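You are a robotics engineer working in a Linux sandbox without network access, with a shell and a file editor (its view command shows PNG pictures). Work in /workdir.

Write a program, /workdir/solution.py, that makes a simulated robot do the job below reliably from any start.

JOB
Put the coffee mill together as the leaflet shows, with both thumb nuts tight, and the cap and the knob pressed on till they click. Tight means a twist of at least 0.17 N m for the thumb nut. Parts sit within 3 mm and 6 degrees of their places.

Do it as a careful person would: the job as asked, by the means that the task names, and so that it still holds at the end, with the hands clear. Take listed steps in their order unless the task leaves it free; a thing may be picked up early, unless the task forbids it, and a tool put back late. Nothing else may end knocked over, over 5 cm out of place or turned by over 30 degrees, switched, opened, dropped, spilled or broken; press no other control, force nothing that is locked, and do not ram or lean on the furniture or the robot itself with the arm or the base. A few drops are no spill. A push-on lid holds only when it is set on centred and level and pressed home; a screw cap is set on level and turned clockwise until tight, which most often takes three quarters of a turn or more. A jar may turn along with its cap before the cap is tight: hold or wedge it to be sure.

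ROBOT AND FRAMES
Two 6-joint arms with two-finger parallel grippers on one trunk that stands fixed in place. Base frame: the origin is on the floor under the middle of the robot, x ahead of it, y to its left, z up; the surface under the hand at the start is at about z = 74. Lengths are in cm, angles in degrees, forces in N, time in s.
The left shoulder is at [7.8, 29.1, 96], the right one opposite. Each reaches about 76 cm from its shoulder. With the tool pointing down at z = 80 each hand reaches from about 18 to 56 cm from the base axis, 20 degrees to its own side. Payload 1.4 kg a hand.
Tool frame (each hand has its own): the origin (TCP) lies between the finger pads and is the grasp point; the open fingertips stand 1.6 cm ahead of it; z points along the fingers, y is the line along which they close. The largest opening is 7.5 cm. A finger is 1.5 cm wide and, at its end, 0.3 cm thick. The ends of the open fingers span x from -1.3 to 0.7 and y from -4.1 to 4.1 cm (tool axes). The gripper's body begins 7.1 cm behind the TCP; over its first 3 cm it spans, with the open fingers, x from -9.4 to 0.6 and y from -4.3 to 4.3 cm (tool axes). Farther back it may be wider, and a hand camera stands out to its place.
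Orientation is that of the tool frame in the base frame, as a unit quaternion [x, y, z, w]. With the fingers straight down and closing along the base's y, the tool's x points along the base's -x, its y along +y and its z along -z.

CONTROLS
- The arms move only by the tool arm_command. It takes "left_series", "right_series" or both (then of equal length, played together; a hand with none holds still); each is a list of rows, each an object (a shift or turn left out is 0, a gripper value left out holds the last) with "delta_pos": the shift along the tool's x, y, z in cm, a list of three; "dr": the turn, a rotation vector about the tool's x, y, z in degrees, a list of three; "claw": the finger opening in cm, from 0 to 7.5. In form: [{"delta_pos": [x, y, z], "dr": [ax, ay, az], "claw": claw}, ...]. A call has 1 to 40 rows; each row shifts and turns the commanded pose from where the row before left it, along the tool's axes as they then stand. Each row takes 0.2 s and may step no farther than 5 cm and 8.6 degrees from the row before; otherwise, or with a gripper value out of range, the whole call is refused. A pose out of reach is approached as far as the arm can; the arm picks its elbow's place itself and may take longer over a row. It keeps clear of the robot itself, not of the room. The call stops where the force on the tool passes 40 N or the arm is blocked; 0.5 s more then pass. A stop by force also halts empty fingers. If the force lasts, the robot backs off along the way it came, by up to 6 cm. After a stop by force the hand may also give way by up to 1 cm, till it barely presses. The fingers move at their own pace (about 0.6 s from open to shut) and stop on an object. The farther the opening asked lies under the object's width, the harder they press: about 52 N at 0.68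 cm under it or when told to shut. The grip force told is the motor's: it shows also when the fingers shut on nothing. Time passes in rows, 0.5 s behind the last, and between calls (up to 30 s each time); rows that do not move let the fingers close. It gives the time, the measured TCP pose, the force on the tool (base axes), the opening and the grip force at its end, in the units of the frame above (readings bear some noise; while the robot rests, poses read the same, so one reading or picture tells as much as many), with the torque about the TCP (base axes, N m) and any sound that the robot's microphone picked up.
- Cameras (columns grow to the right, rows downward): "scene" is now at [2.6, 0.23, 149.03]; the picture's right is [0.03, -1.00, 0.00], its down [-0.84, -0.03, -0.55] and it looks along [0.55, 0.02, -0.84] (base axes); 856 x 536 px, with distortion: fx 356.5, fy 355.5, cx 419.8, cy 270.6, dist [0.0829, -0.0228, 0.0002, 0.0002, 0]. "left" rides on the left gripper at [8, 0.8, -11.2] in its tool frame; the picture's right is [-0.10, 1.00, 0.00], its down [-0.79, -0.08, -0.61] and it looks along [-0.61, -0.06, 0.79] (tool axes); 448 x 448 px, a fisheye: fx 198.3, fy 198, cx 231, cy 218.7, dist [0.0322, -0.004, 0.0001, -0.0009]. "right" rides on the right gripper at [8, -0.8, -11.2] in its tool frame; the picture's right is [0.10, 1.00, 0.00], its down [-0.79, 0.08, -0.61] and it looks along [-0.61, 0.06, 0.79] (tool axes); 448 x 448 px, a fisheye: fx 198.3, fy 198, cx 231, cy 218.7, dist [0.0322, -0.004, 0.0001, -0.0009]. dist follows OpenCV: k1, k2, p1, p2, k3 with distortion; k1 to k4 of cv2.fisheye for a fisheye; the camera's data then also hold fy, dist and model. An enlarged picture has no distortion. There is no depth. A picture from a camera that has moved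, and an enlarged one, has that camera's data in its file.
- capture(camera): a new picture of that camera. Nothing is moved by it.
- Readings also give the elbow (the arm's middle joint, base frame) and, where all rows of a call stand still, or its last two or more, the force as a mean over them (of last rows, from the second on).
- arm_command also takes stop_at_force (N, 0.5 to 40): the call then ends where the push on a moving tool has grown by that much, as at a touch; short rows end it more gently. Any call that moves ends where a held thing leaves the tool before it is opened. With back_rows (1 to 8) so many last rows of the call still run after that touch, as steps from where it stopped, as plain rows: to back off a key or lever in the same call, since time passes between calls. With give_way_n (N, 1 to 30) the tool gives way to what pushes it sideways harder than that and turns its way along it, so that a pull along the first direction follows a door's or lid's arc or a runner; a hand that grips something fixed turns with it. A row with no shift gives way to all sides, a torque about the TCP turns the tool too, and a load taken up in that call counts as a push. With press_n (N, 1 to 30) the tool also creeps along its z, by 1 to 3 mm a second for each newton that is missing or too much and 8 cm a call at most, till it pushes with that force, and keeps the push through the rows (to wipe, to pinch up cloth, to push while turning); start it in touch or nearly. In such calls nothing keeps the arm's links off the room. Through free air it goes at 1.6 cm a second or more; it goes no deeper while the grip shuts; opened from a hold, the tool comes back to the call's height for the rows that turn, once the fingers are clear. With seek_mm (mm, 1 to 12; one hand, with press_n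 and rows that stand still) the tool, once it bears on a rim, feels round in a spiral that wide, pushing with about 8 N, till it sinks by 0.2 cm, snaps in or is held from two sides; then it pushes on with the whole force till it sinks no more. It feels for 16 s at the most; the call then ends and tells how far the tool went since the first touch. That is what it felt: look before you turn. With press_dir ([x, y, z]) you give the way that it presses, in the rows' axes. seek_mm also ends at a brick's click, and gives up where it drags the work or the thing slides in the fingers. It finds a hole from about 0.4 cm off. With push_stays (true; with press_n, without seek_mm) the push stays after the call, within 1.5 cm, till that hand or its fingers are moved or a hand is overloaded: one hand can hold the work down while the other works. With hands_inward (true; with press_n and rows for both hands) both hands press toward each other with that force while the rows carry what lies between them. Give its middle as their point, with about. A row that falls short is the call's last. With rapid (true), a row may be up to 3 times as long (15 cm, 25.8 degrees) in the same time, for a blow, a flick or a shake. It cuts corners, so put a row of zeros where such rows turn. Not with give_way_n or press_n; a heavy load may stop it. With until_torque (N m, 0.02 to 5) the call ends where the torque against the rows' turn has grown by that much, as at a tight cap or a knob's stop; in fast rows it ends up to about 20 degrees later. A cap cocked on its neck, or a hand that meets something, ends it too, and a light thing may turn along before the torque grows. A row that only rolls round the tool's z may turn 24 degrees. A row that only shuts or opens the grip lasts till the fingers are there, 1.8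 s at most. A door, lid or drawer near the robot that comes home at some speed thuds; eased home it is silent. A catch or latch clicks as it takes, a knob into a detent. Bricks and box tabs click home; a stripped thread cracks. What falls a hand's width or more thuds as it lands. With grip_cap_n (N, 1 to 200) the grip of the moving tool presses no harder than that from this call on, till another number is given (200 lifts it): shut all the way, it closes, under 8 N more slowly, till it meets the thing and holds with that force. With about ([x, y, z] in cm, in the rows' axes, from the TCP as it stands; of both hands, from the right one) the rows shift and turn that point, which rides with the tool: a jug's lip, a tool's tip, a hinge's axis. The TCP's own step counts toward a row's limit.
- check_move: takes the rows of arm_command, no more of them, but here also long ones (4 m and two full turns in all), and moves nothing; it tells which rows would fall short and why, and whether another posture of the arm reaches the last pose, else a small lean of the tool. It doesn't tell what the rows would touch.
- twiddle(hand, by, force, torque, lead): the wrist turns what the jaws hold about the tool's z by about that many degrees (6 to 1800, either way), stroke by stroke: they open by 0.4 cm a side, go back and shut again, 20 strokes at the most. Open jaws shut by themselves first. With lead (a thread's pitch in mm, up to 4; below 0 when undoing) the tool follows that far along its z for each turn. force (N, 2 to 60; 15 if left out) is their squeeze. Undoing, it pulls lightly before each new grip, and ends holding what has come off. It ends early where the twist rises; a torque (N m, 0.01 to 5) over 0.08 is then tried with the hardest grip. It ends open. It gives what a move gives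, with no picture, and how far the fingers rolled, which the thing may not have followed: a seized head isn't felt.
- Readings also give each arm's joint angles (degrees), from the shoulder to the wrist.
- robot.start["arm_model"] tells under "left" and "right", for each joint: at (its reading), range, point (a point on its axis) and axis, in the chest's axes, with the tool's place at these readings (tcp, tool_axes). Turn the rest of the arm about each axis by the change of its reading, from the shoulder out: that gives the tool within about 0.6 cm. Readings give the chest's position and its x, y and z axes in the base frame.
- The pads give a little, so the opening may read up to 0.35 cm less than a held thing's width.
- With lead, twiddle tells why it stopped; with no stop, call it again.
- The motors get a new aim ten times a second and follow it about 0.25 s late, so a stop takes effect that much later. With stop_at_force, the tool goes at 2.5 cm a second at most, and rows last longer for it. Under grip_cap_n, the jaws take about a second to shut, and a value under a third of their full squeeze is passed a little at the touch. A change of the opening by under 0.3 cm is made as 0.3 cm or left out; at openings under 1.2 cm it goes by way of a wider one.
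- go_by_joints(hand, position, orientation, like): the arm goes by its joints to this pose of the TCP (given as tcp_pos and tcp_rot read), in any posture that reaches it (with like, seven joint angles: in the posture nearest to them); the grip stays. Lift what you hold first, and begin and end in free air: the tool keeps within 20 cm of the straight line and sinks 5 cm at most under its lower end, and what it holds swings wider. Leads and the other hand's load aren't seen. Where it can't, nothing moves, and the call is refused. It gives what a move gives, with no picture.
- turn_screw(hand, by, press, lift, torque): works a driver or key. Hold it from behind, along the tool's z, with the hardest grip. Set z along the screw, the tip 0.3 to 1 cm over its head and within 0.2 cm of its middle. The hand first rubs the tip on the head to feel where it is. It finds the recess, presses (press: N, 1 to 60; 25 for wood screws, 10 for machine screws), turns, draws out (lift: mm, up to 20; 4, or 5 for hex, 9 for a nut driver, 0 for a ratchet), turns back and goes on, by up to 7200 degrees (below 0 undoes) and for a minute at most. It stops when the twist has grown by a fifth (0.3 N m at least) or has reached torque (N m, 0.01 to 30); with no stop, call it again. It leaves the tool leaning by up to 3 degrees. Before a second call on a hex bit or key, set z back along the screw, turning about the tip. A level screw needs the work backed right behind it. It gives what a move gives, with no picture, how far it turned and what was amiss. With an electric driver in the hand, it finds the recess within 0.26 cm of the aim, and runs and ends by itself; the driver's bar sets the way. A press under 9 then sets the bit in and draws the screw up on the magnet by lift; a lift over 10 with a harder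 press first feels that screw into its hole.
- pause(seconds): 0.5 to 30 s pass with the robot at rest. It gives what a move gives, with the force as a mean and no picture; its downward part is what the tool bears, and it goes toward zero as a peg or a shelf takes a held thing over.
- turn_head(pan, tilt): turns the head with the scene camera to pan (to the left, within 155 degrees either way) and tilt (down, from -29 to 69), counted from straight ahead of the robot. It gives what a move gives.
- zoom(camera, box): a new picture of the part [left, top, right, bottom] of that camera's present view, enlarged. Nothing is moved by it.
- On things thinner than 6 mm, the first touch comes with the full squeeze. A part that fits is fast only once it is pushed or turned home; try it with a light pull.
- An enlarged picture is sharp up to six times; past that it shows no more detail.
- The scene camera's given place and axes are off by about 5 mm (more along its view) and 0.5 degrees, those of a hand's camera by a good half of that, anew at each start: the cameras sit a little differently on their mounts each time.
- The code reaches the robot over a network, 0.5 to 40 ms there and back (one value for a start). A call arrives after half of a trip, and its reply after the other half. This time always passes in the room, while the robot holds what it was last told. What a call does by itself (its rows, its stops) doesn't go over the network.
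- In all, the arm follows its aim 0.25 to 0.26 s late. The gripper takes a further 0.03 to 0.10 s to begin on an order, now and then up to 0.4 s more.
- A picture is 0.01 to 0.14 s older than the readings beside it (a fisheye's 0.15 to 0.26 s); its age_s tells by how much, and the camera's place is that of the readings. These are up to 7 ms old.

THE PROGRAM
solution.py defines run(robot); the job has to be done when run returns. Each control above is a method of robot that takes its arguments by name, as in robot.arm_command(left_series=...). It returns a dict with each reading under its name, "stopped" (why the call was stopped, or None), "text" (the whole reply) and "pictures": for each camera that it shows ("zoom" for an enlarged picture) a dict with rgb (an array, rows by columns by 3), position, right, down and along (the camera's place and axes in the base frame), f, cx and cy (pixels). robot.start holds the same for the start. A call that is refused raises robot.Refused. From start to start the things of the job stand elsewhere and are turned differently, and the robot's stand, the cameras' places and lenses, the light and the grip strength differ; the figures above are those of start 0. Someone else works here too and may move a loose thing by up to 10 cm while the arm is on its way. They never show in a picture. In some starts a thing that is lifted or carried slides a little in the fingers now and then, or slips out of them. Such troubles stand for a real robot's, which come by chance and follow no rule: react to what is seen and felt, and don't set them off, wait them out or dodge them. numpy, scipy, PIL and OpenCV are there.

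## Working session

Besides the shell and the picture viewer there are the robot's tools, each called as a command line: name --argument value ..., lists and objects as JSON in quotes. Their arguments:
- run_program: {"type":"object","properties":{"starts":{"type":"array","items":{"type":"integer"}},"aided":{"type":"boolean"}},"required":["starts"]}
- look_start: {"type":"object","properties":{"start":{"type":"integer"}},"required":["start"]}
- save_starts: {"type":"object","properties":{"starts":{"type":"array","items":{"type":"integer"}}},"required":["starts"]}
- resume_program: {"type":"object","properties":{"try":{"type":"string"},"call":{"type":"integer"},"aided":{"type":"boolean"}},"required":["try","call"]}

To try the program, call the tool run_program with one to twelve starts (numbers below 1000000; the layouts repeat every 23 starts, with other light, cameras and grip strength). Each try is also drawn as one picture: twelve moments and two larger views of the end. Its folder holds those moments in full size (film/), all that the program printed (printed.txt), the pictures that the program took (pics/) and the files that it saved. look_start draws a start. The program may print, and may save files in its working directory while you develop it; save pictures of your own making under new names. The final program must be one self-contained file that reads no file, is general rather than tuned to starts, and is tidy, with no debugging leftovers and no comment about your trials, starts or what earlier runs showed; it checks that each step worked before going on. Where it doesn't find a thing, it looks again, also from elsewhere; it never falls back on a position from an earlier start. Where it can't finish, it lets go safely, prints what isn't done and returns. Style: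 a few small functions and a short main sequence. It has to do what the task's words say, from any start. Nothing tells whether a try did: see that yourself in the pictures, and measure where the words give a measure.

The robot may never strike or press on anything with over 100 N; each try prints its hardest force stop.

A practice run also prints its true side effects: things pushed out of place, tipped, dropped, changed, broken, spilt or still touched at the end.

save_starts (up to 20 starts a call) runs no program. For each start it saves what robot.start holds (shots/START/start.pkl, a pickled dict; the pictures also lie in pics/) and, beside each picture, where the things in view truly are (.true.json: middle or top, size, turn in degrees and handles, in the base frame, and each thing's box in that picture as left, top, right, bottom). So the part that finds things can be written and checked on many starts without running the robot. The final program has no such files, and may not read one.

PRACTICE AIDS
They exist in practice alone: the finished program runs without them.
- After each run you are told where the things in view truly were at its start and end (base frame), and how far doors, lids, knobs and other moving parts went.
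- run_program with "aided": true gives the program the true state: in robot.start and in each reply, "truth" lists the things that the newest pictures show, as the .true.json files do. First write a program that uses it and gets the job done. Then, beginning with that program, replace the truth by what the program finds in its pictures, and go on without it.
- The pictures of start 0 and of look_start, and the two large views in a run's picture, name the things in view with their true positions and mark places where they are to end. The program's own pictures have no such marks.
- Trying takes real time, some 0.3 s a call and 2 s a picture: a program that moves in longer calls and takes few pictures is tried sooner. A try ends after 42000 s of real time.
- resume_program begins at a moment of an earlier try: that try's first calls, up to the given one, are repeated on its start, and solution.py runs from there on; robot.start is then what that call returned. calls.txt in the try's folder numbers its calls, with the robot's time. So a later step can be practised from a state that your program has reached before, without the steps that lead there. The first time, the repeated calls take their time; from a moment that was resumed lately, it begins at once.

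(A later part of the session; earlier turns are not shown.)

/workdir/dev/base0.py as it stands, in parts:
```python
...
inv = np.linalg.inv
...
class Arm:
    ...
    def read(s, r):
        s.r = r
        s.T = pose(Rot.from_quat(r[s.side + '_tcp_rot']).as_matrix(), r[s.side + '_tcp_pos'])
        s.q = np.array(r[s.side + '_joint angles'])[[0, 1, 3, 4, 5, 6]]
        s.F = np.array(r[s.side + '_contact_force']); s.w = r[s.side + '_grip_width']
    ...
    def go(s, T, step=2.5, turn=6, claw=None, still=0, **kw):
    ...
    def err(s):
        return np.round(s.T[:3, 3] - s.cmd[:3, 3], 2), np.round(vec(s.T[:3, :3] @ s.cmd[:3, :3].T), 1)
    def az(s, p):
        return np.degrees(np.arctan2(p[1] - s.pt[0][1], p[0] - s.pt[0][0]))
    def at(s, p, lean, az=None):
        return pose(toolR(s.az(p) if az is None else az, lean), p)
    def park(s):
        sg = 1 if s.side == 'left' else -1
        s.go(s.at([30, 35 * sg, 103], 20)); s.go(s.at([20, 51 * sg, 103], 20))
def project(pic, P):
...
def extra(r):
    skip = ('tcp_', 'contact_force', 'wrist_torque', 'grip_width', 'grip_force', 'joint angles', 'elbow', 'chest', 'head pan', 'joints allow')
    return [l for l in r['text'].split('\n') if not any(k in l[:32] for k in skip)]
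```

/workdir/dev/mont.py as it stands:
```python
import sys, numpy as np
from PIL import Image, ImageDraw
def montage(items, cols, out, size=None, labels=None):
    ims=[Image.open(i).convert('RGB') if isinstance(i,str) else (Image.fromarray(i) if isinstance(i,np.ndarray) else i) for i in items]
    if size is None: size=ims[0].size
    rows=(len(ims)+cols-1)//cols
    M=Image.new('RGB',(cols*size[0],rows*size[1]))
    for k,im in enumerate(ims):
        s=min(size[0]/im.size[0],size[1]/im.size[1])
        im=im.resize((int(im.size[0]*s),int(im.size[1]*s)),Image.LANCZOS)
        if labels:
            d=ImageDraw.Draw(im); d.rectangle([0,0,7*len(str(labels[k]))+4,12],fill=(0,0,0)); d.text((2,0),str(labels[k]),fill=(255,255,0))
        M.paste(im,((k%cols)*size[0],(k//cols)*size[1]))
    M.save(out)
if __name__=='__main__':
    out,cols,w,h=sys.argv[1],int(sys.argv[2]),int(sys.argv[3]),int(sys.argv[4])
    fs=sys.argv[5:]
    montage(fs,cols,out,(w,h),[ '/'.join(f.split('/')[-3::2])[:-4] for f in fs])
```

View /workdir/tmp/a.png

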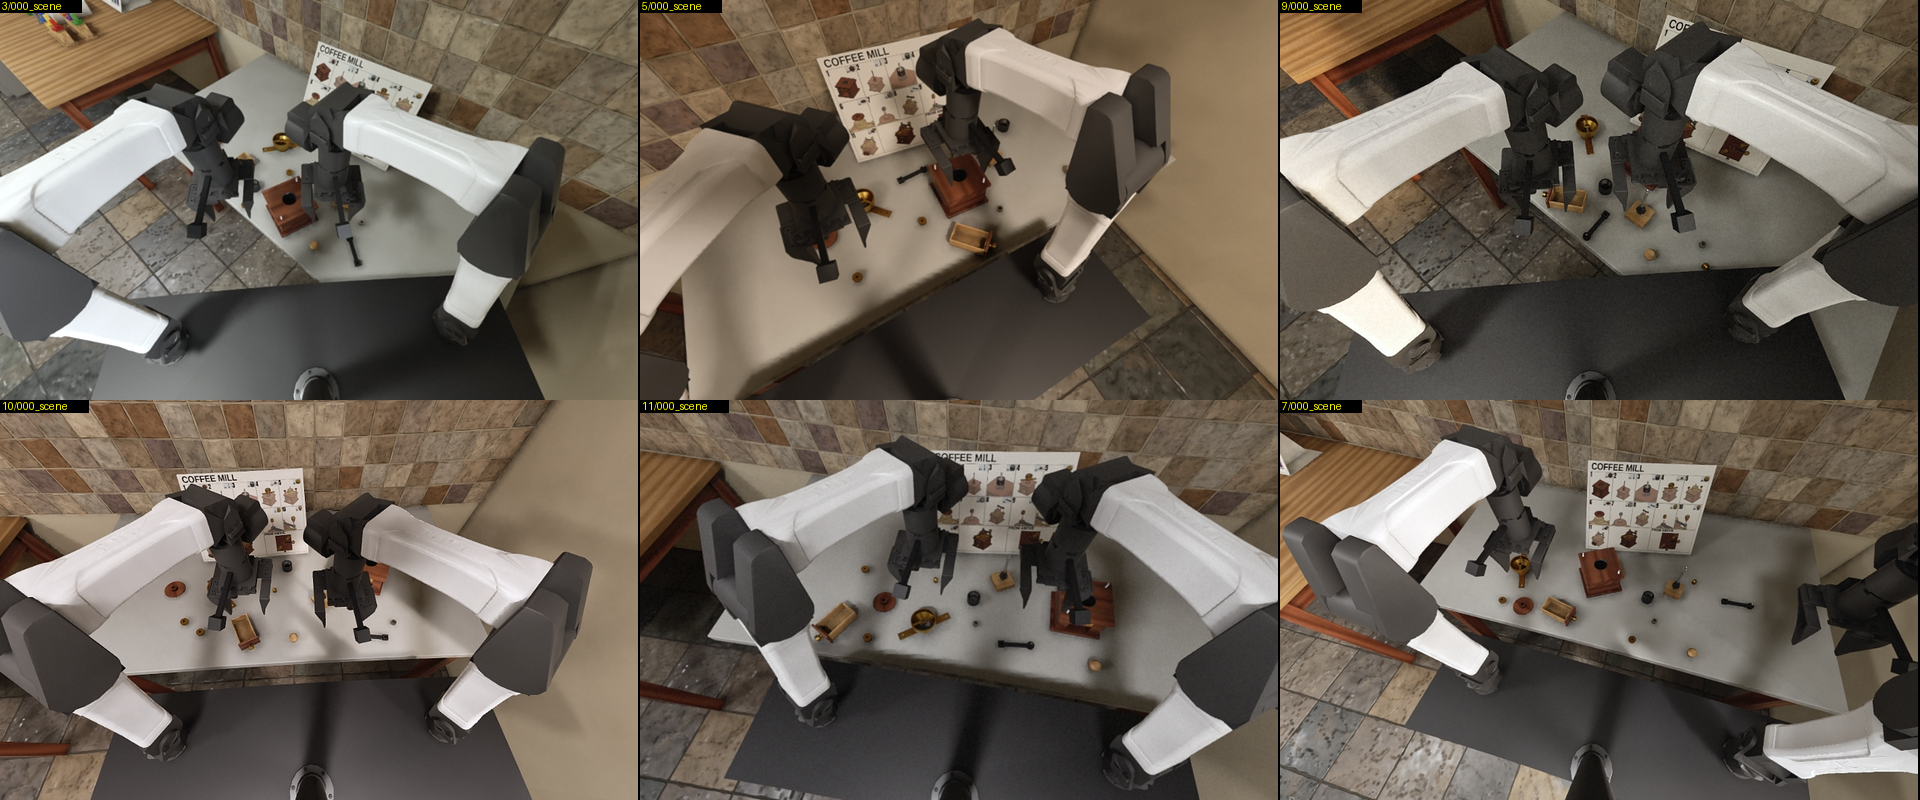

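```bash
cd /workdir; python3 dev/mont.py tmp/b.png 4 448 448 $(ls runs/003_start0/pics/*.png | tail -9 | head -7) runs/003_start0/pics/086_zoom.png
```

```text
(no output)
```

View /workdir/tmp/b.png

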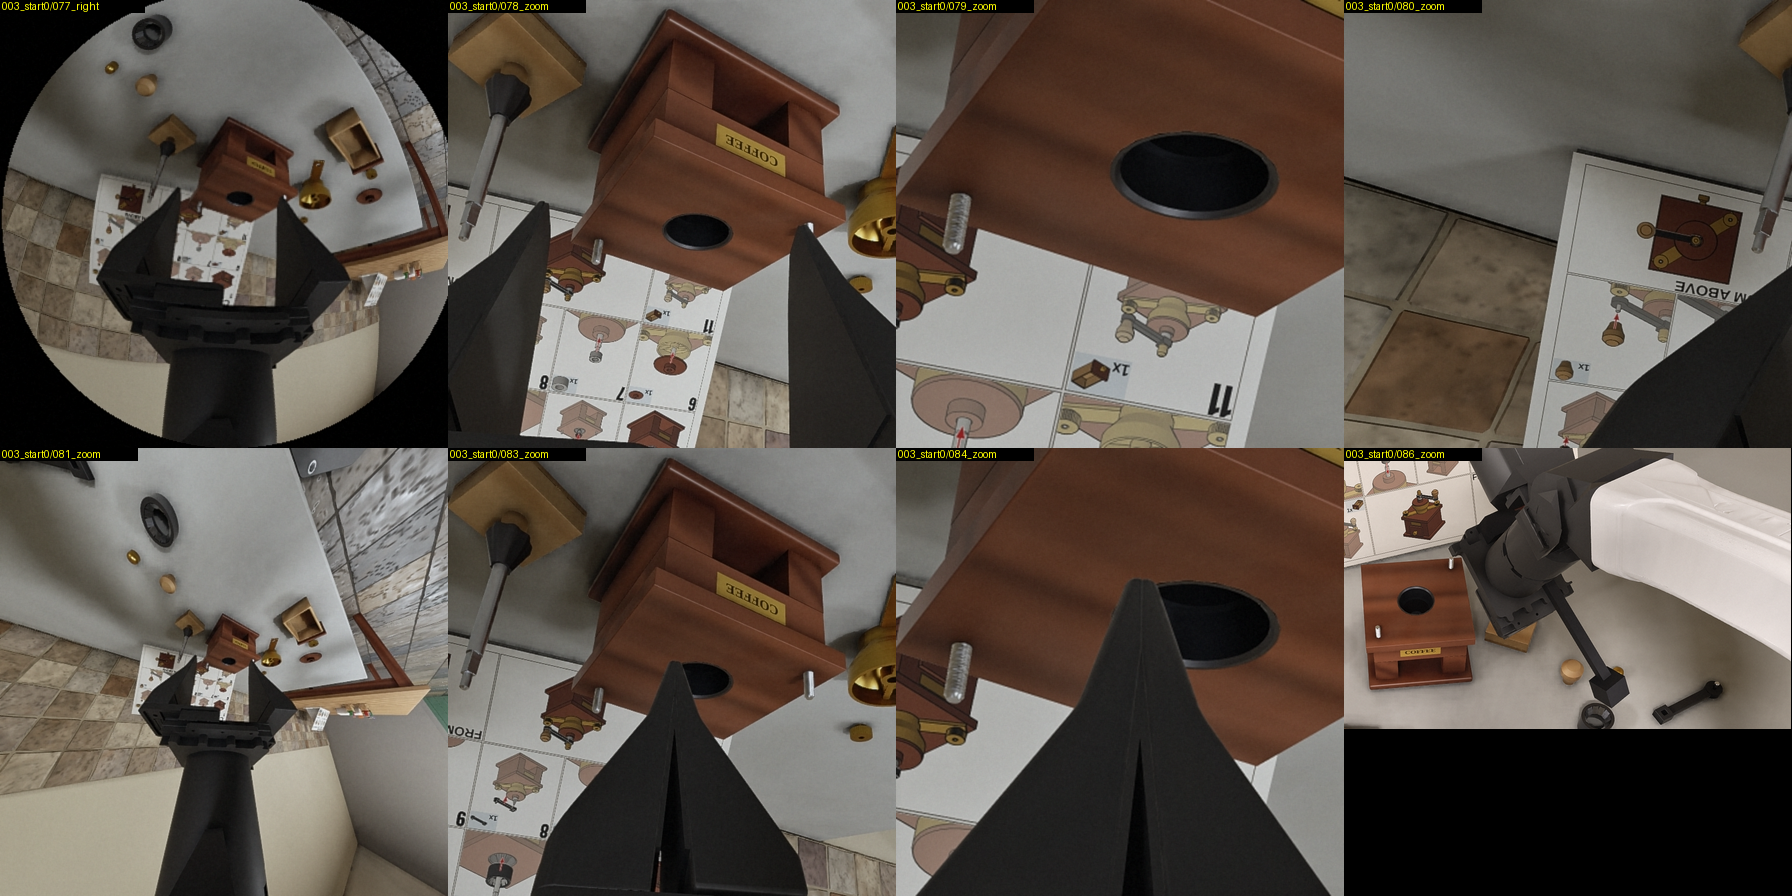

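```bash
cd /workdir; cat >> dev/base0.py <<'EOF'
def truth(r):
    T = {}
    for t in r.get('truth', []):
        n = t['name'].split()[-1]
        if n in T: n += '2'
        T[n] = t
    return T
def zoom_at(robot, cam, pic, P, half):
    u = project(pic, P); d = np.linalg.norm(np.asarray(P) - pic['position'])
    ring = np.array([project(pic, np.asarray(P) + half * s * pic[a]) for a in ('right', 'down') for s in (1, -1)])
    h = np.abs(ring - u).max()
    H, W = pic['rgb'].shape[:2]
    return robot.zoom(camera=cam, box=[max(0,u[0] - h), max(0,u[1] - h), min(W,u[0] + h), min(H,u[1] + h)])
np.set_printoptions(suppress=True, precision=2, linewidth=200)
EOF
cat dev/base0.py > solution.py; cat >> solution.py <<'EOF'
def run(robot):
    L, R = Arm(robot, 'left'), Arm(robot, 'right')
    L.park(); R.park()
    r = robot.capture(camera='scene'); T = truth(r); sc = r['pictures']['scene']
    for n, t in T.items():
        if n in ('leaflet','holder'): continue
        zoom_at(robot, 'scene', sc, t['centre'], max(t['size'])*0.6+1)
    c = np.array(T['case']['centre']); c[2] = 83.8
    L.go(L.at([35, 20, 100], 30), claw=0)
    L.go(L.at(c + [0, 0, 5], 25), still=2); print(L.err(), L.q, extra(L.r))
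    robot.zoom(camera='left', box=[150,120,310,280])
    L.go(L.at(c + [0, 0, 0.3], 25), step=0.5, stop_at_force=15); print(L.err(), L.F, extra(L.r))
    robot.zoom(camera='left', box=[150,120,310,280])
    L.go(L.cmd, claw=4.5, still=5); print(L.err(), L.F, L.w, L.r['left_grip_force'], extra(L.r))
    robot.zoom(camera='left', box=[150,120,310,280])
    for i in range(1, 7):
        L.go(L.at(c + [-2*i, -0.8*i, 0.3], 25, L.az(c)-5*i), step=0.5); print(L.err(), L.F, L.w, extra(L.r))
        print(truth(robot.capture(camera='left')).get('case'))
    P = L.cmd.copy(); P[2,3] += 3
    L.go(P, step=0.5, still=3); print(L.err(), L.F, L.w, extra(L.r))
    print(truth(robot.capture(camera='left')).get('case'))
    P[2,3] -= 3
    L.go(P, step=0.5, still=3); print(L.err(), L.F, L.w, extra(L.r))
    L.go(L.cmd, claw=0, still=5)
    P[2,3] += 8
    L.go(P); L.park()
EOF
```

```text
(no output)
```

run_program --starts '[0]' --aided true

```text
start 0: the program ran to its end; ended at 49 s after 43 calls; force stops 0; side effects: none; picture: runs/004_start0/film.png
truly, at the start (base frame, cm): coffee mill case middle [55.6, 2.8, 79.7], turned -83.0 degrees; burr shaft middle [58.6, -10.3, 81.7], turned -109.0 degrees; ring burr middle [43.5, -20.0, 75.4], turned -13.0 degrees; bean hopper middle [51.5, 20.0, 76.3], turned 2.0 degrees; hopper lid middle [42.6, 33.9, 74.8], turned -73.0 degrees; steel spacer middle [38.2, -31.6, 74.5], turned -56.0 degrees; mill crank middle [47.5, -32.6, 75.0], turned -61.0 degrees; grounds drawer middle [37.8, 13.1, 76.2], turned 178.0 degrees; thumb nut middle [62.9, 32.6, 74.7], turned 46.0 degrees; thumb nut middle [38.9, 24.4, 74.7], turned -173.0 degrees; shaft cap middle [51.3, -23.8, 74.9], turned -151.0 degrees; crank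 knob middle [50.6, -17.6, 75.7], turned -29.0 degrees; shaft holder middle [58.6, -10.3, 75.0], turned -109.0 degrees
truly, at the end (base frame, cm): coffee mill case middle [44.3, -1.1, 79.7], turned -113.0 degrees; burr shaft middle [57.9, -11.7, 81.7], turned -88.0 degrees; ring burr middle [43.5, -20.0, 75.4], turned -13.0 degrees; bean hopper middle [51.5, 20.0, 76.3], turned 2.0 degrees; hopper lid middle [42.6, 33.9, 74.8], turned -73.0 degrees; steel spacer middle [38.2, -31.6, 74.5], turned -56.0 degrees; mill crank middle [47.5, -32.6, 75.0], turned -61.0 degrees; grounds drawer middle [37.8, 13.1, 76.2], turned 177.0 degrees; thumb nut middle [62.9, 32.6, 74.7], turned 46.0 degrees; thumb nut middle [38.9, 24.4, 74.7], turned -173.0 degrees; shaft cap middle [51.3, -23.8, 74.9], turned -151.0 degrees; crank knob middle [50.6, -17.6, 75.7], turned -29.0 degrees
(array([0.21, 0.1 , 0.47]), array([-0.1, -0.6,  0.7])) [28.6 63.  29.7 61.6 90.4  0.4] ['t: 15.9', 'left_mean force: [-7.37, 4.03, -1.61]', 'right_mean force: [-0.32, 0.55, -0.42]']
(array([-0.02,  0.12, -0.23]), array([0.4, 0.3, 0.6])) [ 1.9 -1.1 -0.2] ['t: 18.5']
(array([-0.13,  0.09,  0.21]), array([-0. ,  0.3,  0.8])) [ 0.4 -0.6  0.6] 3.0 0.0 ['t: 25.0', 'left_mean force: [0.6, -0.5, 0.61]', 'right_mean force: [-0.29, 0.68, -0.58]']
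(array([1.32, 0.35, 0.29]), array([-0.6, -2.2,  1.7])) [ 7.2 -2.7  0.6] 3.02 ['t: 26.6']
{'name': 'coffee mill case', 'centre': [55.4, 2.4, 79.8], 'size': [13.6, 13.6, 11.5], 'yaw': -88.0, 'tilt': 1, 'foot_top_z': [74.0, 85.6]}
(array([2.43, 0.74, 0.48]), array([-0.7, -4.3,  2.7])) [ 8.  -1.6  0. ] 3.02 ['t: 28.1']
{'name': 'coffee mill case', 'centre': [54.7, 2.0, 80.0], 'size': [13.6, 13.6, 11.5], 'yaw': -92.0, 'tilt': 2, 'foot_top_z': [74.0, 86.0]}
(array([2.88, 0.74, 0.51]), array([-0.7, -4.8,  2.9])) [ 5.3  0.7 -0.1] 3.05 ['t: 29.6']
{'name': 'coffee mill case', 'centre': [53.2, 1.1, 80.0], 'size': [13.6, 13.6, 11.5], 'yaw': -97.0, 'tilt': 3, 'foot_top_z': [74.0, 86.1]}
(array([3.27, 0.83, 0.62]), array([-0.7, -5.7,  3.7])) [ 7.6 -0.1 -0.7] 3.05 ['t: 31.2']
{'name': 'coffee mill case', 'centre': [51.6, 0.5, 80.1], 'size': [13.6, 13.6, 11.5], 'yaw': -101.0, 'tilt': 4, 'foot_top_z': [73.9, 86.4]}
(array([3.06, 0.64, 0.66]), array([-0.7, -5.2,  3.3])) [11.3 -3.1 -1.4] 3.05 ['t: 32.8']
{'name': 'coffee mill case', 'centre': [49.4, -0.6, 80.1], 'size': [13.6, 13.6, 11.5], 'yaw': -106.0, 'tilt': 3, 'foot_top_z': [73.9, 86.3]}
(array([2.2 , 0.35, 0.39]), array([-0.6, -3.2,  2.2])) [ 5.5  0.9 -0.4] 3.05 ['t: 34.4']
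{'name': 'coffee mill case', 'centre': [46.3, -1.7, 79.9], 'size': [13.6, 13.6, 11.5], 'yaw': -112.0, 'tilt': 1, 'foot_top_z': [74.0, 85.8]}
(array([ 0.22,  1.09, -2.21]), array([2.5, 0.7, 1.1])) [ 1.1  1.5 -6.5] 3.25 ['t: 36.7', 'left_mean force: [1.99, 0.25, -6.3]', 'right_mean force: [-0.55, 0.84, -0.64]']
{'name': 'coffee mill case', 'centre': [44.2, -1.1, 79.8], 'size': [13.6, 13.6, 11.5], 'yaw': -113.0, 'tilt': 0, 'foot_top_z': [74.0, 85.6]}
(array([0.25, 1.  , 0.63]), array([2.1, 0.3, 1.1])) [ 4.2 -1.7  6.3] 3.25 ['t: 39.1', 'left_mean force: [4.02, -1.07, 6.73]', 'right_mean force: [-0.4, 0.66, -1.08]']
```

```bash
cd /workdir
python3 - <<'EOF'
import sys,glob; sys.path.insert(0,'dev')
from mont import *
fs=sorted(glob.glob('runs/004_start0/pics/*zoom.png'))
ims=[Image.open(f) for f in fs]
ims=[i.crop((160,0,697,537)) if i.size[0]>500 else i for i in ims]
montage(ims,5,'tmp/a.png',(400,400),[f[-12:] for f in fs])
EOF
```

```text
(no output)
```

View /workdir/tmp/a.png

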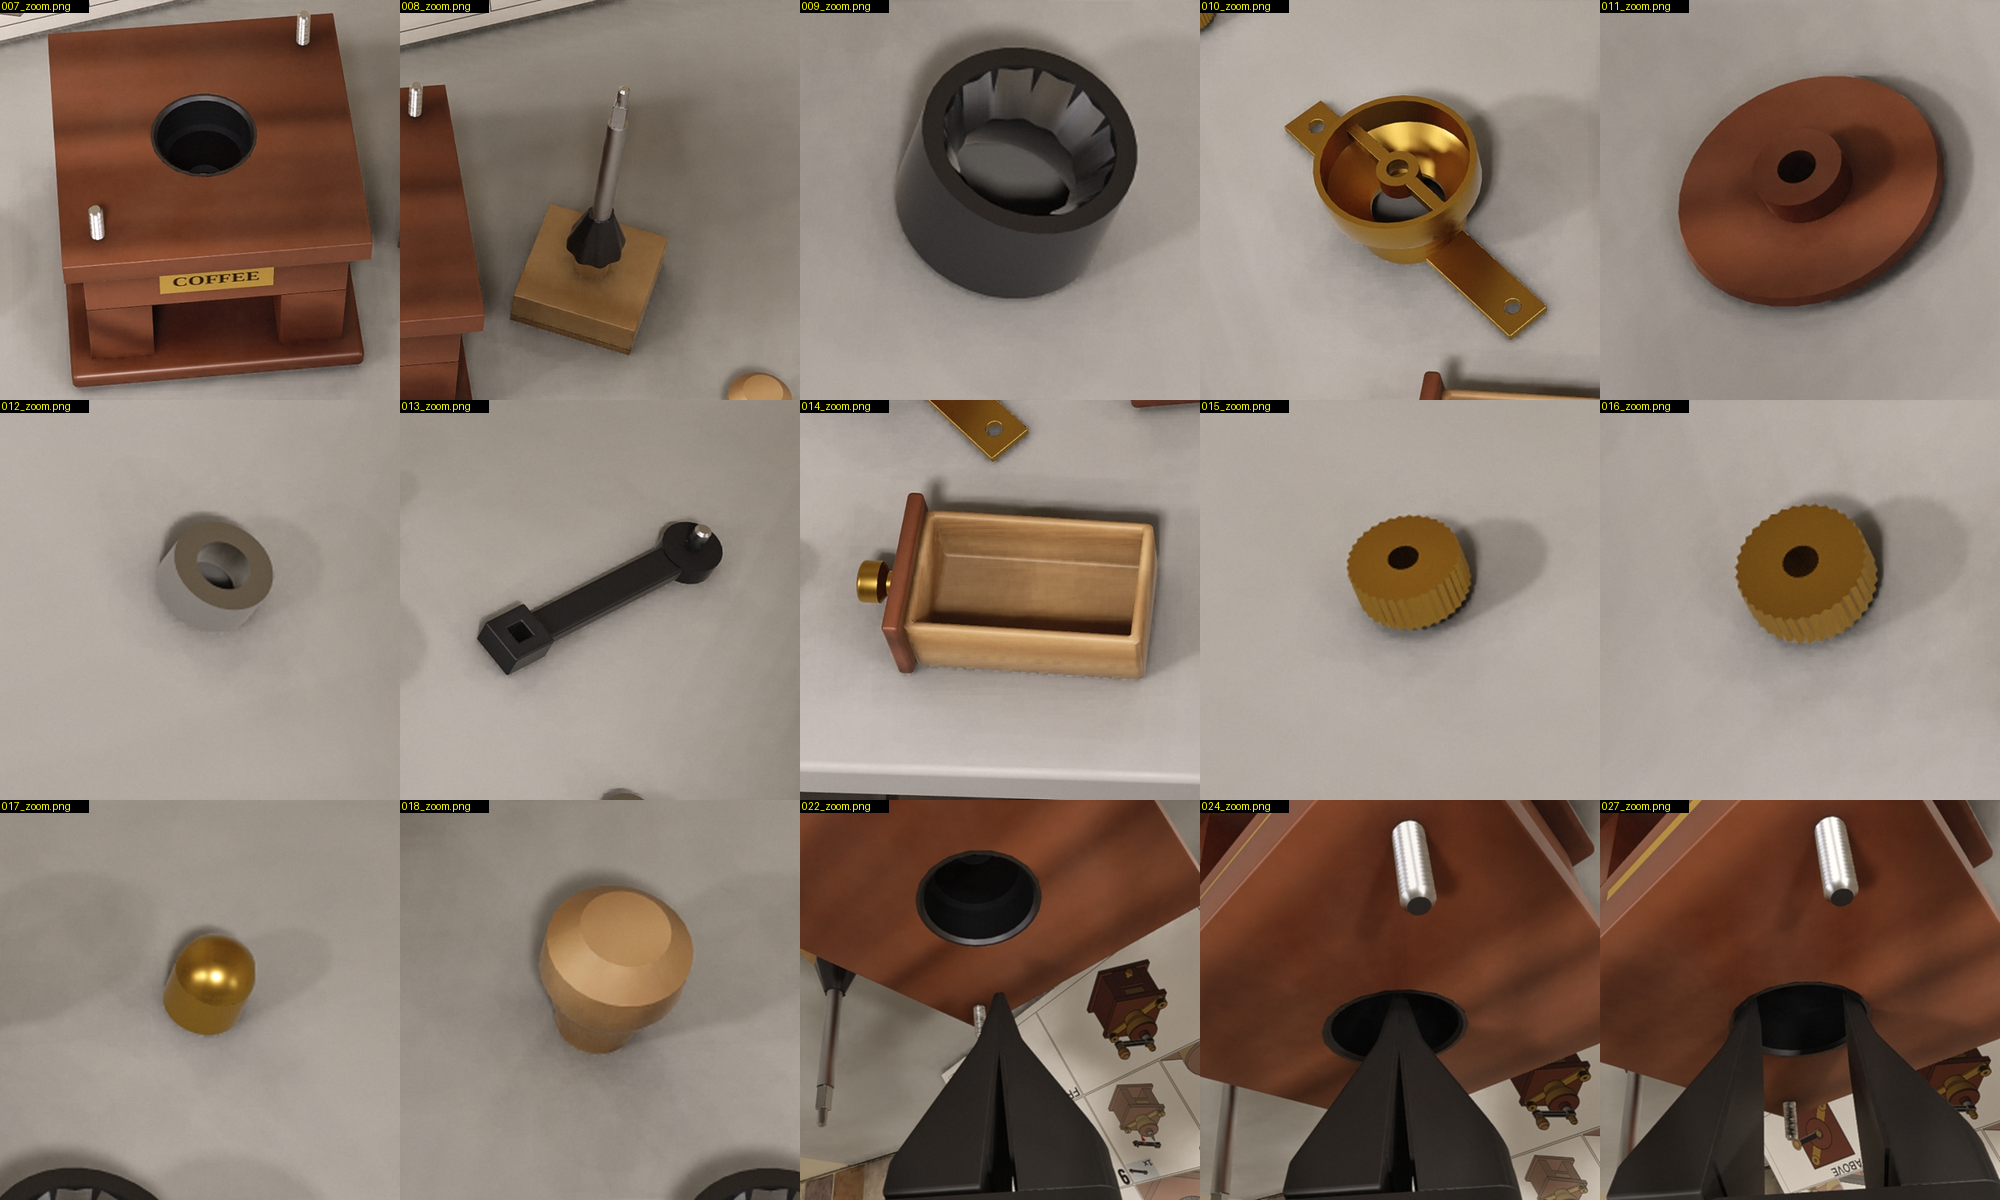

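```bash
cd /workdir; mkdir -p src; cat > src/a_geom.py <<'EOF'
import itertools
from dataclasses import dataclass, field

import cv2
import numpy as np
from numpy.linalg import inv, norm
from scipy import ndimage
from scipy.spatial import ConvexHull
from scipy.spatial.transform import Rotation

# ---------------------------------------------------------------- poses (4 x 4, cm and degrees)

TABLE = 74.0


def shift(x=0.0, y=0.0, z=0.0):
    pose = np.eye(4)
    pose[:3, 3] = x, y, z
    return pose


def turn(x=0.0, y=0.0, z=0.0):
    pose = np.eye(4)
    pose[:3, :3] = cv2.Rodrigues(np.radians([x, y, z]))[0]
    return pose


def place(pose):
    return pose[:3, 3].copy()


def rotvec(pose):
    return Rotation.from_matrix(pose[:3, :3]).as_rotvec(degrees=True)


def carry(pose, points):
    return np.asarray(points, float) @ pose[:3, :3].T + pose[:3, 3]


def nudged(pose, change):
    """The pose shifted by change[:3] and turned on the spot by change[3:], in the outer axes."""
    return shift(*(place(pose) + change[:3])) @ turn(*change[3:]) @ shift(*-place(pose)) @ pose


def gap(start, end):
    """The change that takes one pose to the other."""
    return np.r_[place(end) - place(start), rotvec(end @ inv(start))]


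def bearing(vector):
    return np.degrees(np.arctan2(vector[1], vector[0]))


def yaw(pose):
    return bearing(pose[:, 0])


def tilt(pose):
    return np.degrees(np.arccos(np.clip(pose[2, 2], -1, 1)))


def wrap(angle, period=360.0):
    return (angle + period / 2) % period - period / 2


# ---------------------------------------------------------------- the arms' kinematics

SHOULDER = {"left": np.array([6.0, 30.0, 96.0]), "right": np.array([6.0, -30.0, 96.0])}
UPPER_ARM, FOREARM, FOREARM_KINK, WRIST_LINK = 26.4, 25.224, 13.76, 7.4
WRIST_TO_TCP = shift(4.4, 0, 16.65)
JOINT_RANGE = np.array([[-140, 140], [-88, 118], [14, 175], [-88, 88], [-88, 88], [-118, 118]])


def joint_frames(side, q):
    """The frames of the six joints, and last the tool's."""
    links = [shift(*SHOULDER[side]) @ turn(z=q[0]), shift(x=2) @ turn(y=q[1]),
             shift(z=UPPER_ARM) @ turn(y=q[2] - FOREARM_KINK), shift(z=FOREARM) @ turn(y=q[3] + FOREARM_KINK),
             shift(z=WRIST_LINK) @ turn(x=q[4]), turn(z=q[5]), WRIST_TO_TCP]
    return list(itertools.accumulate(links, np.matmul))


def tool_pose(side, q):
    return joint_frames(side, q)[-1]


def joints(side, pose):
    """The joint angles for a tool pose; NaN where it is out of reach."""
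    wrist = place(pose @ inv(WRIST_TO_TCP)) - SHOULDER[side]
    swing = bearing(wrist)
    hand = turn(z=-swing) @ pose
    pitch = np.arctan2(hand[0, 2], hand[2, 2]) % (2 * np.pi)
    out, up = norm(wrist[:2]) - 2 - WRIST_LINK * np.sin(pitch), wrist[2] - WRIST_LINK * np.cos(pitch)
    cos_bend = (out**2 + up**2 - UPPER_ARM**2 - FOREARM**2) / (2 * UPPER_ARM * FOREARM)
    bend = np.arccos(cos_bend) if abs(cos_bend) < 1 else np.nan
    lift = np.arctan2(out, up) - np.arctan2(FOREARM * np.sin(bend), UPPER_ARM + FOREARM * cos_bend)
    rest = np.degrees([lift, bend, pitch - lift - bend, -np.arcsin(hand[1, 2]), np.arctan2(hand[1, 0], hand[1, 1])])
    return np.r_[swing, rest + [0, FOREARM_KINK, -FOREARM_KINK, 0, 0]]


def leeway(side, pose):
    """How many degrees the tightest joint has to spare at a tool pose; negative if out of reach."""
    q = joints(side, pose)
    return float(np.nan_to_num(np.minimum(q - JOINT_RANGE[:, 0], JOINT_RANGE[:, 1] - q), nan=-99).min())


def jacobian(side, q):
    """The tool's shift (cm) and turn (degrees) for one degree of each joint."""
    *frames, tool = joint_frames(side, q)
    axes = np.array([frame[:3, k] for frame, k in zip(frames, (2, 1, 1, 1, 0, 2))])
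    levers = place(tool) - [place(frame) for frame in frames]
    return np.c_[np.radians(np.cross(axes, levers)), axes].T


def hand_pose(point, heading, lean):
    """The tool at a point, its fingers closing level and leaning from straight down towards a heading."""
    return shift(*point) @ turn(z=heading) @ turn(y=180 - lean)


def outward(side, point):
    return bearing(np.asarray(point)[:2] - SHOULDER[side][:2])


EOF
python3 - <<'EOF'
exec(open('src/a_geom.py').read())
import pickle
np.set_printoptions(suppress=True, precision=3, linewidth=200)
for s in (0,2,4,9):
    st=pickle.load(open(f'shots/{s}/start.pkl','rb'))
    for side in ('left','right'):
        m=st['arm_model'][side]
        T=np.eye(4); T[:3,:3]=np.array(m['tool_axes']).T; T[:3,3]=np.array(m['tcp'])+[0,0,96]
        P=np.array(m['point'])+[0,0,96]; A=np.array(m['axis'])
        t=np.linalg.lstsq(np.c_[A[5],-A[6]],P[6]-P[5],rcond=None)[0]; W=P[5]+t[0]*A[5]
        pic=st['pictures'][side]; C=np.eye(4); C[:3]=np.c_[pic['right'],pic['down'],pic['along'],pic['position']]
        print(side, joints(side,T), m['at'], carry(inv(T),W), norm(W-P[4]).round(3), np.array(st[side+'_tcp_pos'])-place(T), place(inv(T)@C), rotvec(inv(T)@C), pic['cx'],pic['cy'])
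EOF
```

```text
left [-27.214   9.152  89.758  80.778  -0.444 -27.163] [27.21, 9.15, 0.0, 89.79, 80.74, 90.44, 27.16] [ -4.402   0.005 -16.632] 7.401 [0. 0. 0.] [  8.048   0.882 -11.094] [-28.525 -31.386  91.682] 231.0 218.7
right [31.574 16.815 80.221 82.49   0.378 31.532] [31.58, 16.82, 0.0, 80.27, 82.44, 90.38, 31.54] [ -4.395   0.004 -16.633] 7.393 [0.   0.   0.01] [  8.105  -0.819 -11.095] [-30.656 -27.754  81.034] 231.0 218.7
left [-24.573   5.365  89.066  85.426   0.533 -24.51 ] [24.57, 5.36, 0.0, 89.12, 85.38, 89.47, 24.51] [ -4.399   0.    -16.636] 7.4 [ 0.01 -0.02  0.  ] [  7.949   0.686 -11.105] [-28.465 -31.4    91.877] 231.0 218.7
right [-30.083   5.582  89.377  84.536   0.449 -30.17 ] [-30.08, 5.57, 0.0, 89.44, 84.48, 90.45, -30.17] [ -4.4    -0.001 -16.631] 7.395 [-0.01 -0.01  0.02] [  7.94   -0.723 -11.122] [-30.576 -27.752  81.199] 231.0 218.7
left [28.545  5.143 92.568 83.218 -0.858 28.08 ] [-28.55, 5.15, 0.0, 92.6, 83.18, 90.86, -28.09] [ -4.402   0.004 -16.632] 7.397 [0.01 0.01 0.  ] [  7.874   0.763 -11.109] [-28.415 -31.35   91.749] 231.0 218.7
right [14.688 11.573 86.708 81.581 -0.438 14.636] [14.69, 11.56, 0.0, 86.77, 81.54, 89.56, 14.63] [ -4.396  -0.002 -16.629] 7.41 [ 0.01 -0.02  0.02] [  7.996  -0.704 -11.099] [-30.55  -27.692  81.06 ] 231.0 218.7
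left [-42.954  14.937  82.419  82.28    0.366 -42.794] [42.96, 14.93, 0.0, 82.48, 82.23, 89.63, 42.8] [ -4.394  -0.005 -16.623] 7.405 [-0.03  0.    0.  ] [  8.099   0.717 -11.099] [-28.47  -31.283  91.754] 231.0 218.7
right [37.796  4.459 88.017 87.351 -0.316 37.664] [37.8, 4.46, 0.0, 88.05, 87.31, 89.68, 37.66] [ -4.405   0.004 -16.633] 7.402 [ 0.    0.01 -0.02] [  7.943  -0.863 -11.117] [-30.609 -27.638  81.087] 231.0 218.7
```

```bash
cd /workdir; df -h . | tail -1; sed -i 's/shift(4.4, 0, 16.65)/shift(4.4, 0, 16.63)/; s/25.224, 13.76/25.224, 13.8/' src/a_geom.py
cat > dev/rec.py <<'EOF'
# ---- dev only: record all calls
import pickle, time, traceback
np.set_printoptions(suppress=True, precision=2, linewidth=220)
class Rec:
    def __init__(s, robot):
        s.robot, s.start, s.Refused, s.log, s.npic, s.truth = robot, robot.start, robot.Refused, [], 0, {}
        s.keep('start', {}, robot.start)
    def keep(s, name, kw, r):
        e = {k: v for k, v in r.items() if k != 'pictures'}
        e['pictures'] = {c: {k: v for k, v in p.items() if k != 'rgb'} for c, p in r['pictures'].items()}
        if name != 'start':
            for p in e['pictures'].values():
                p['index'] = s.npic; s.npic += 1
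        seen = set()
        for t in r.get('truth', []):
            n = t['name'].split()[-1].replace('burr', 'ring')
            if n in seen: n += '2'
            seen.add(n); s.truth[n] = t
        s.log.append((name, kw, e))
    def __getattr__(s, name):
        def call(**kw):
            r = getattr(s.robot, name)(**kw); s.keep(name, kw, r); return r
        return call
    def note(s, what, **kw):
        s.log.append(('note', dict(what=what, **kw), {'pictures': {}}))
    def ncalls(s):
        return sum(1 for e in s.log if e[0] not in ('note', 'start'))
    def save(s):
        pickle.dump(s.log, open('log.pkl', 'wb'))
def extra(r):
    skip = ('tcp_', 'contact_force', 'wrist_torque', 'grip_width', 'grip_force', 'joint angles', 'elbow', 'chest', 'head pan', 'joints allow', 'mean force')
    return [l for l in r['text'].split('\n') if not any(k in l[:32] for k in skip)]
def run(robot):
    global REC
    REC = Rec(robot); t0 = time.time()
    try:
        main(REC)
    except Exception:
        traceback.print_exc(); print(traceback.format_exc())
    finally:
        REC.save(); print('real', round(time.time() - t0), 'cpu', round(time.process_time()), 'pics', REC.npic)
EOF
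cat > dev/arm0.py <<'EOF'
class Arm:
    def __init__(s, robot, side):
        s.robot, s.side = robot, side; s.sg = 1 if side == 'left' else -1
        s.read(robot.start); s.aim = s.pose.copy()
    def read(s, r):
        s.r = r; s.pose = shift(*r[s.side + '_tcp_pos']); s.pose[:3, :3] = Rotation.from_quat(r[s.side + '_tcp_rot']).as_matrix()
        s.F = np.array(r[s.side + '_contact_force']); s.w = r[s.side + '_grip_width']
    def play(s, path, claw=None, **kw):
        rows = []
        for P in path:
            D = inv(s.aim) @ P; s.aim = P
            rows.append({'delta_pos': place(D).round(4).tolist(), 'dr': rotvec(D).round(4).tolist()})
        if claw is not None: rows[0]['claw'] = claw
        for i in range(0, len(rows), 40):
            s.read(s.robot.arm_command(**{s.side + '_series': rows[i:i + 40]}, **kw))
            if len(extra(s.r)) > 1: print(extra(s.r))
        s.robot.note('aim', side=s.side, aim=s.aim)
    def swing(s, goal, **kw):
        a, b = joints(s.side, s.aim), joints(s.side, goal)
        n = int(np.abs(b - a).sum() / 7.5) + 1
        s.play([tool_pose(s.side, q) for q in np.linspace(a, b, n + 1)[1:]] + [goal] * 2, **kw)
    def park(s):
        s.swing(tool_pose(s.side, [s.sg * 80, -35, 125, 55, 0, 0]))
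def project(pic, P):
    d = np.asarray(P, float) - pic['position']
    x, y, z = d @ pic['right'], d @ pic['down'], d @ pic['along']
    k = pic.get('dist')
    if pic.get('model') == 'fisheye':
        r = np.hypot(x, y); th = np.arctan2(r, z)
        s = th * (1 + k[0] * th**2 + k[1] * th**4 + k[2] * th**6 + k[3] * th**8) / r
    elif k is not None:
        r2 = (x * x + y * y) / z**2; s = (1 + k[0] * r2 + k[1] * r2**2) / z
    else: s = 1 / z
    return np.stack([pic['cx'] + pic['f'] * x * s, pic['cy'] + pic.get('fy', pic['f']) * y * s], -1)
def zoom_at(robot, cam, pic, P, half):
    u = project(pic, P)
    ring = np.array([project(pic, np.asarray(P) + half * s * pic[a]) for a in ('right', 'down') for s in (1, -1)])
    h = max(np.abs(ring - u).max(), 30)
    H, W = pic['rgb'].shape[:2]
    try: return robot.zoom(camera=cam, box=[max(0,u[0] - h), max(0,u[1] - h), min(W,u[0] + h), min(H,u[1] + h)])
    except robot.Refused as e: print('refused', e)
EOF
cat src/a_geom.py dev/arm0.py dev/rec.py > solution.py; cat >> solution.py <<'EOF'
def main(robot):
    L, R = Arm(robot, 'left'), Arm(robot, 'right')
    L.park(); R.park()
    robot.turn_head(pan=0, tilt=58)
    sc = robot.capture(camera='scene')['pictures']['scene']
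    f = sc['f']
    for y in (-0.21, 0.19):
        for x in (-0.66, 0, 0.66):
            c = [project(sc, sc['position'] + sc['along'] + (x + a * 0.37) * sc['right'] + (y + a * 0.235) * sc['down']) for a in (-1, 1)]
            robot.zoom(camera='scene', box=np.clip(np.r_[c[0], c[1]], 0, [856, 536] * 2).tolist())
    for n, t in list(robot.truth.items()):
        if n in ('leaflet', 'holder'): continue
        zoom_at(robot, 'scene', sc, t['centre'], max(max(t['size']) * 0.6 + 1, 9))
EOF
```

```text
/dev/vda        252G  1.5G   80G   2% /
```

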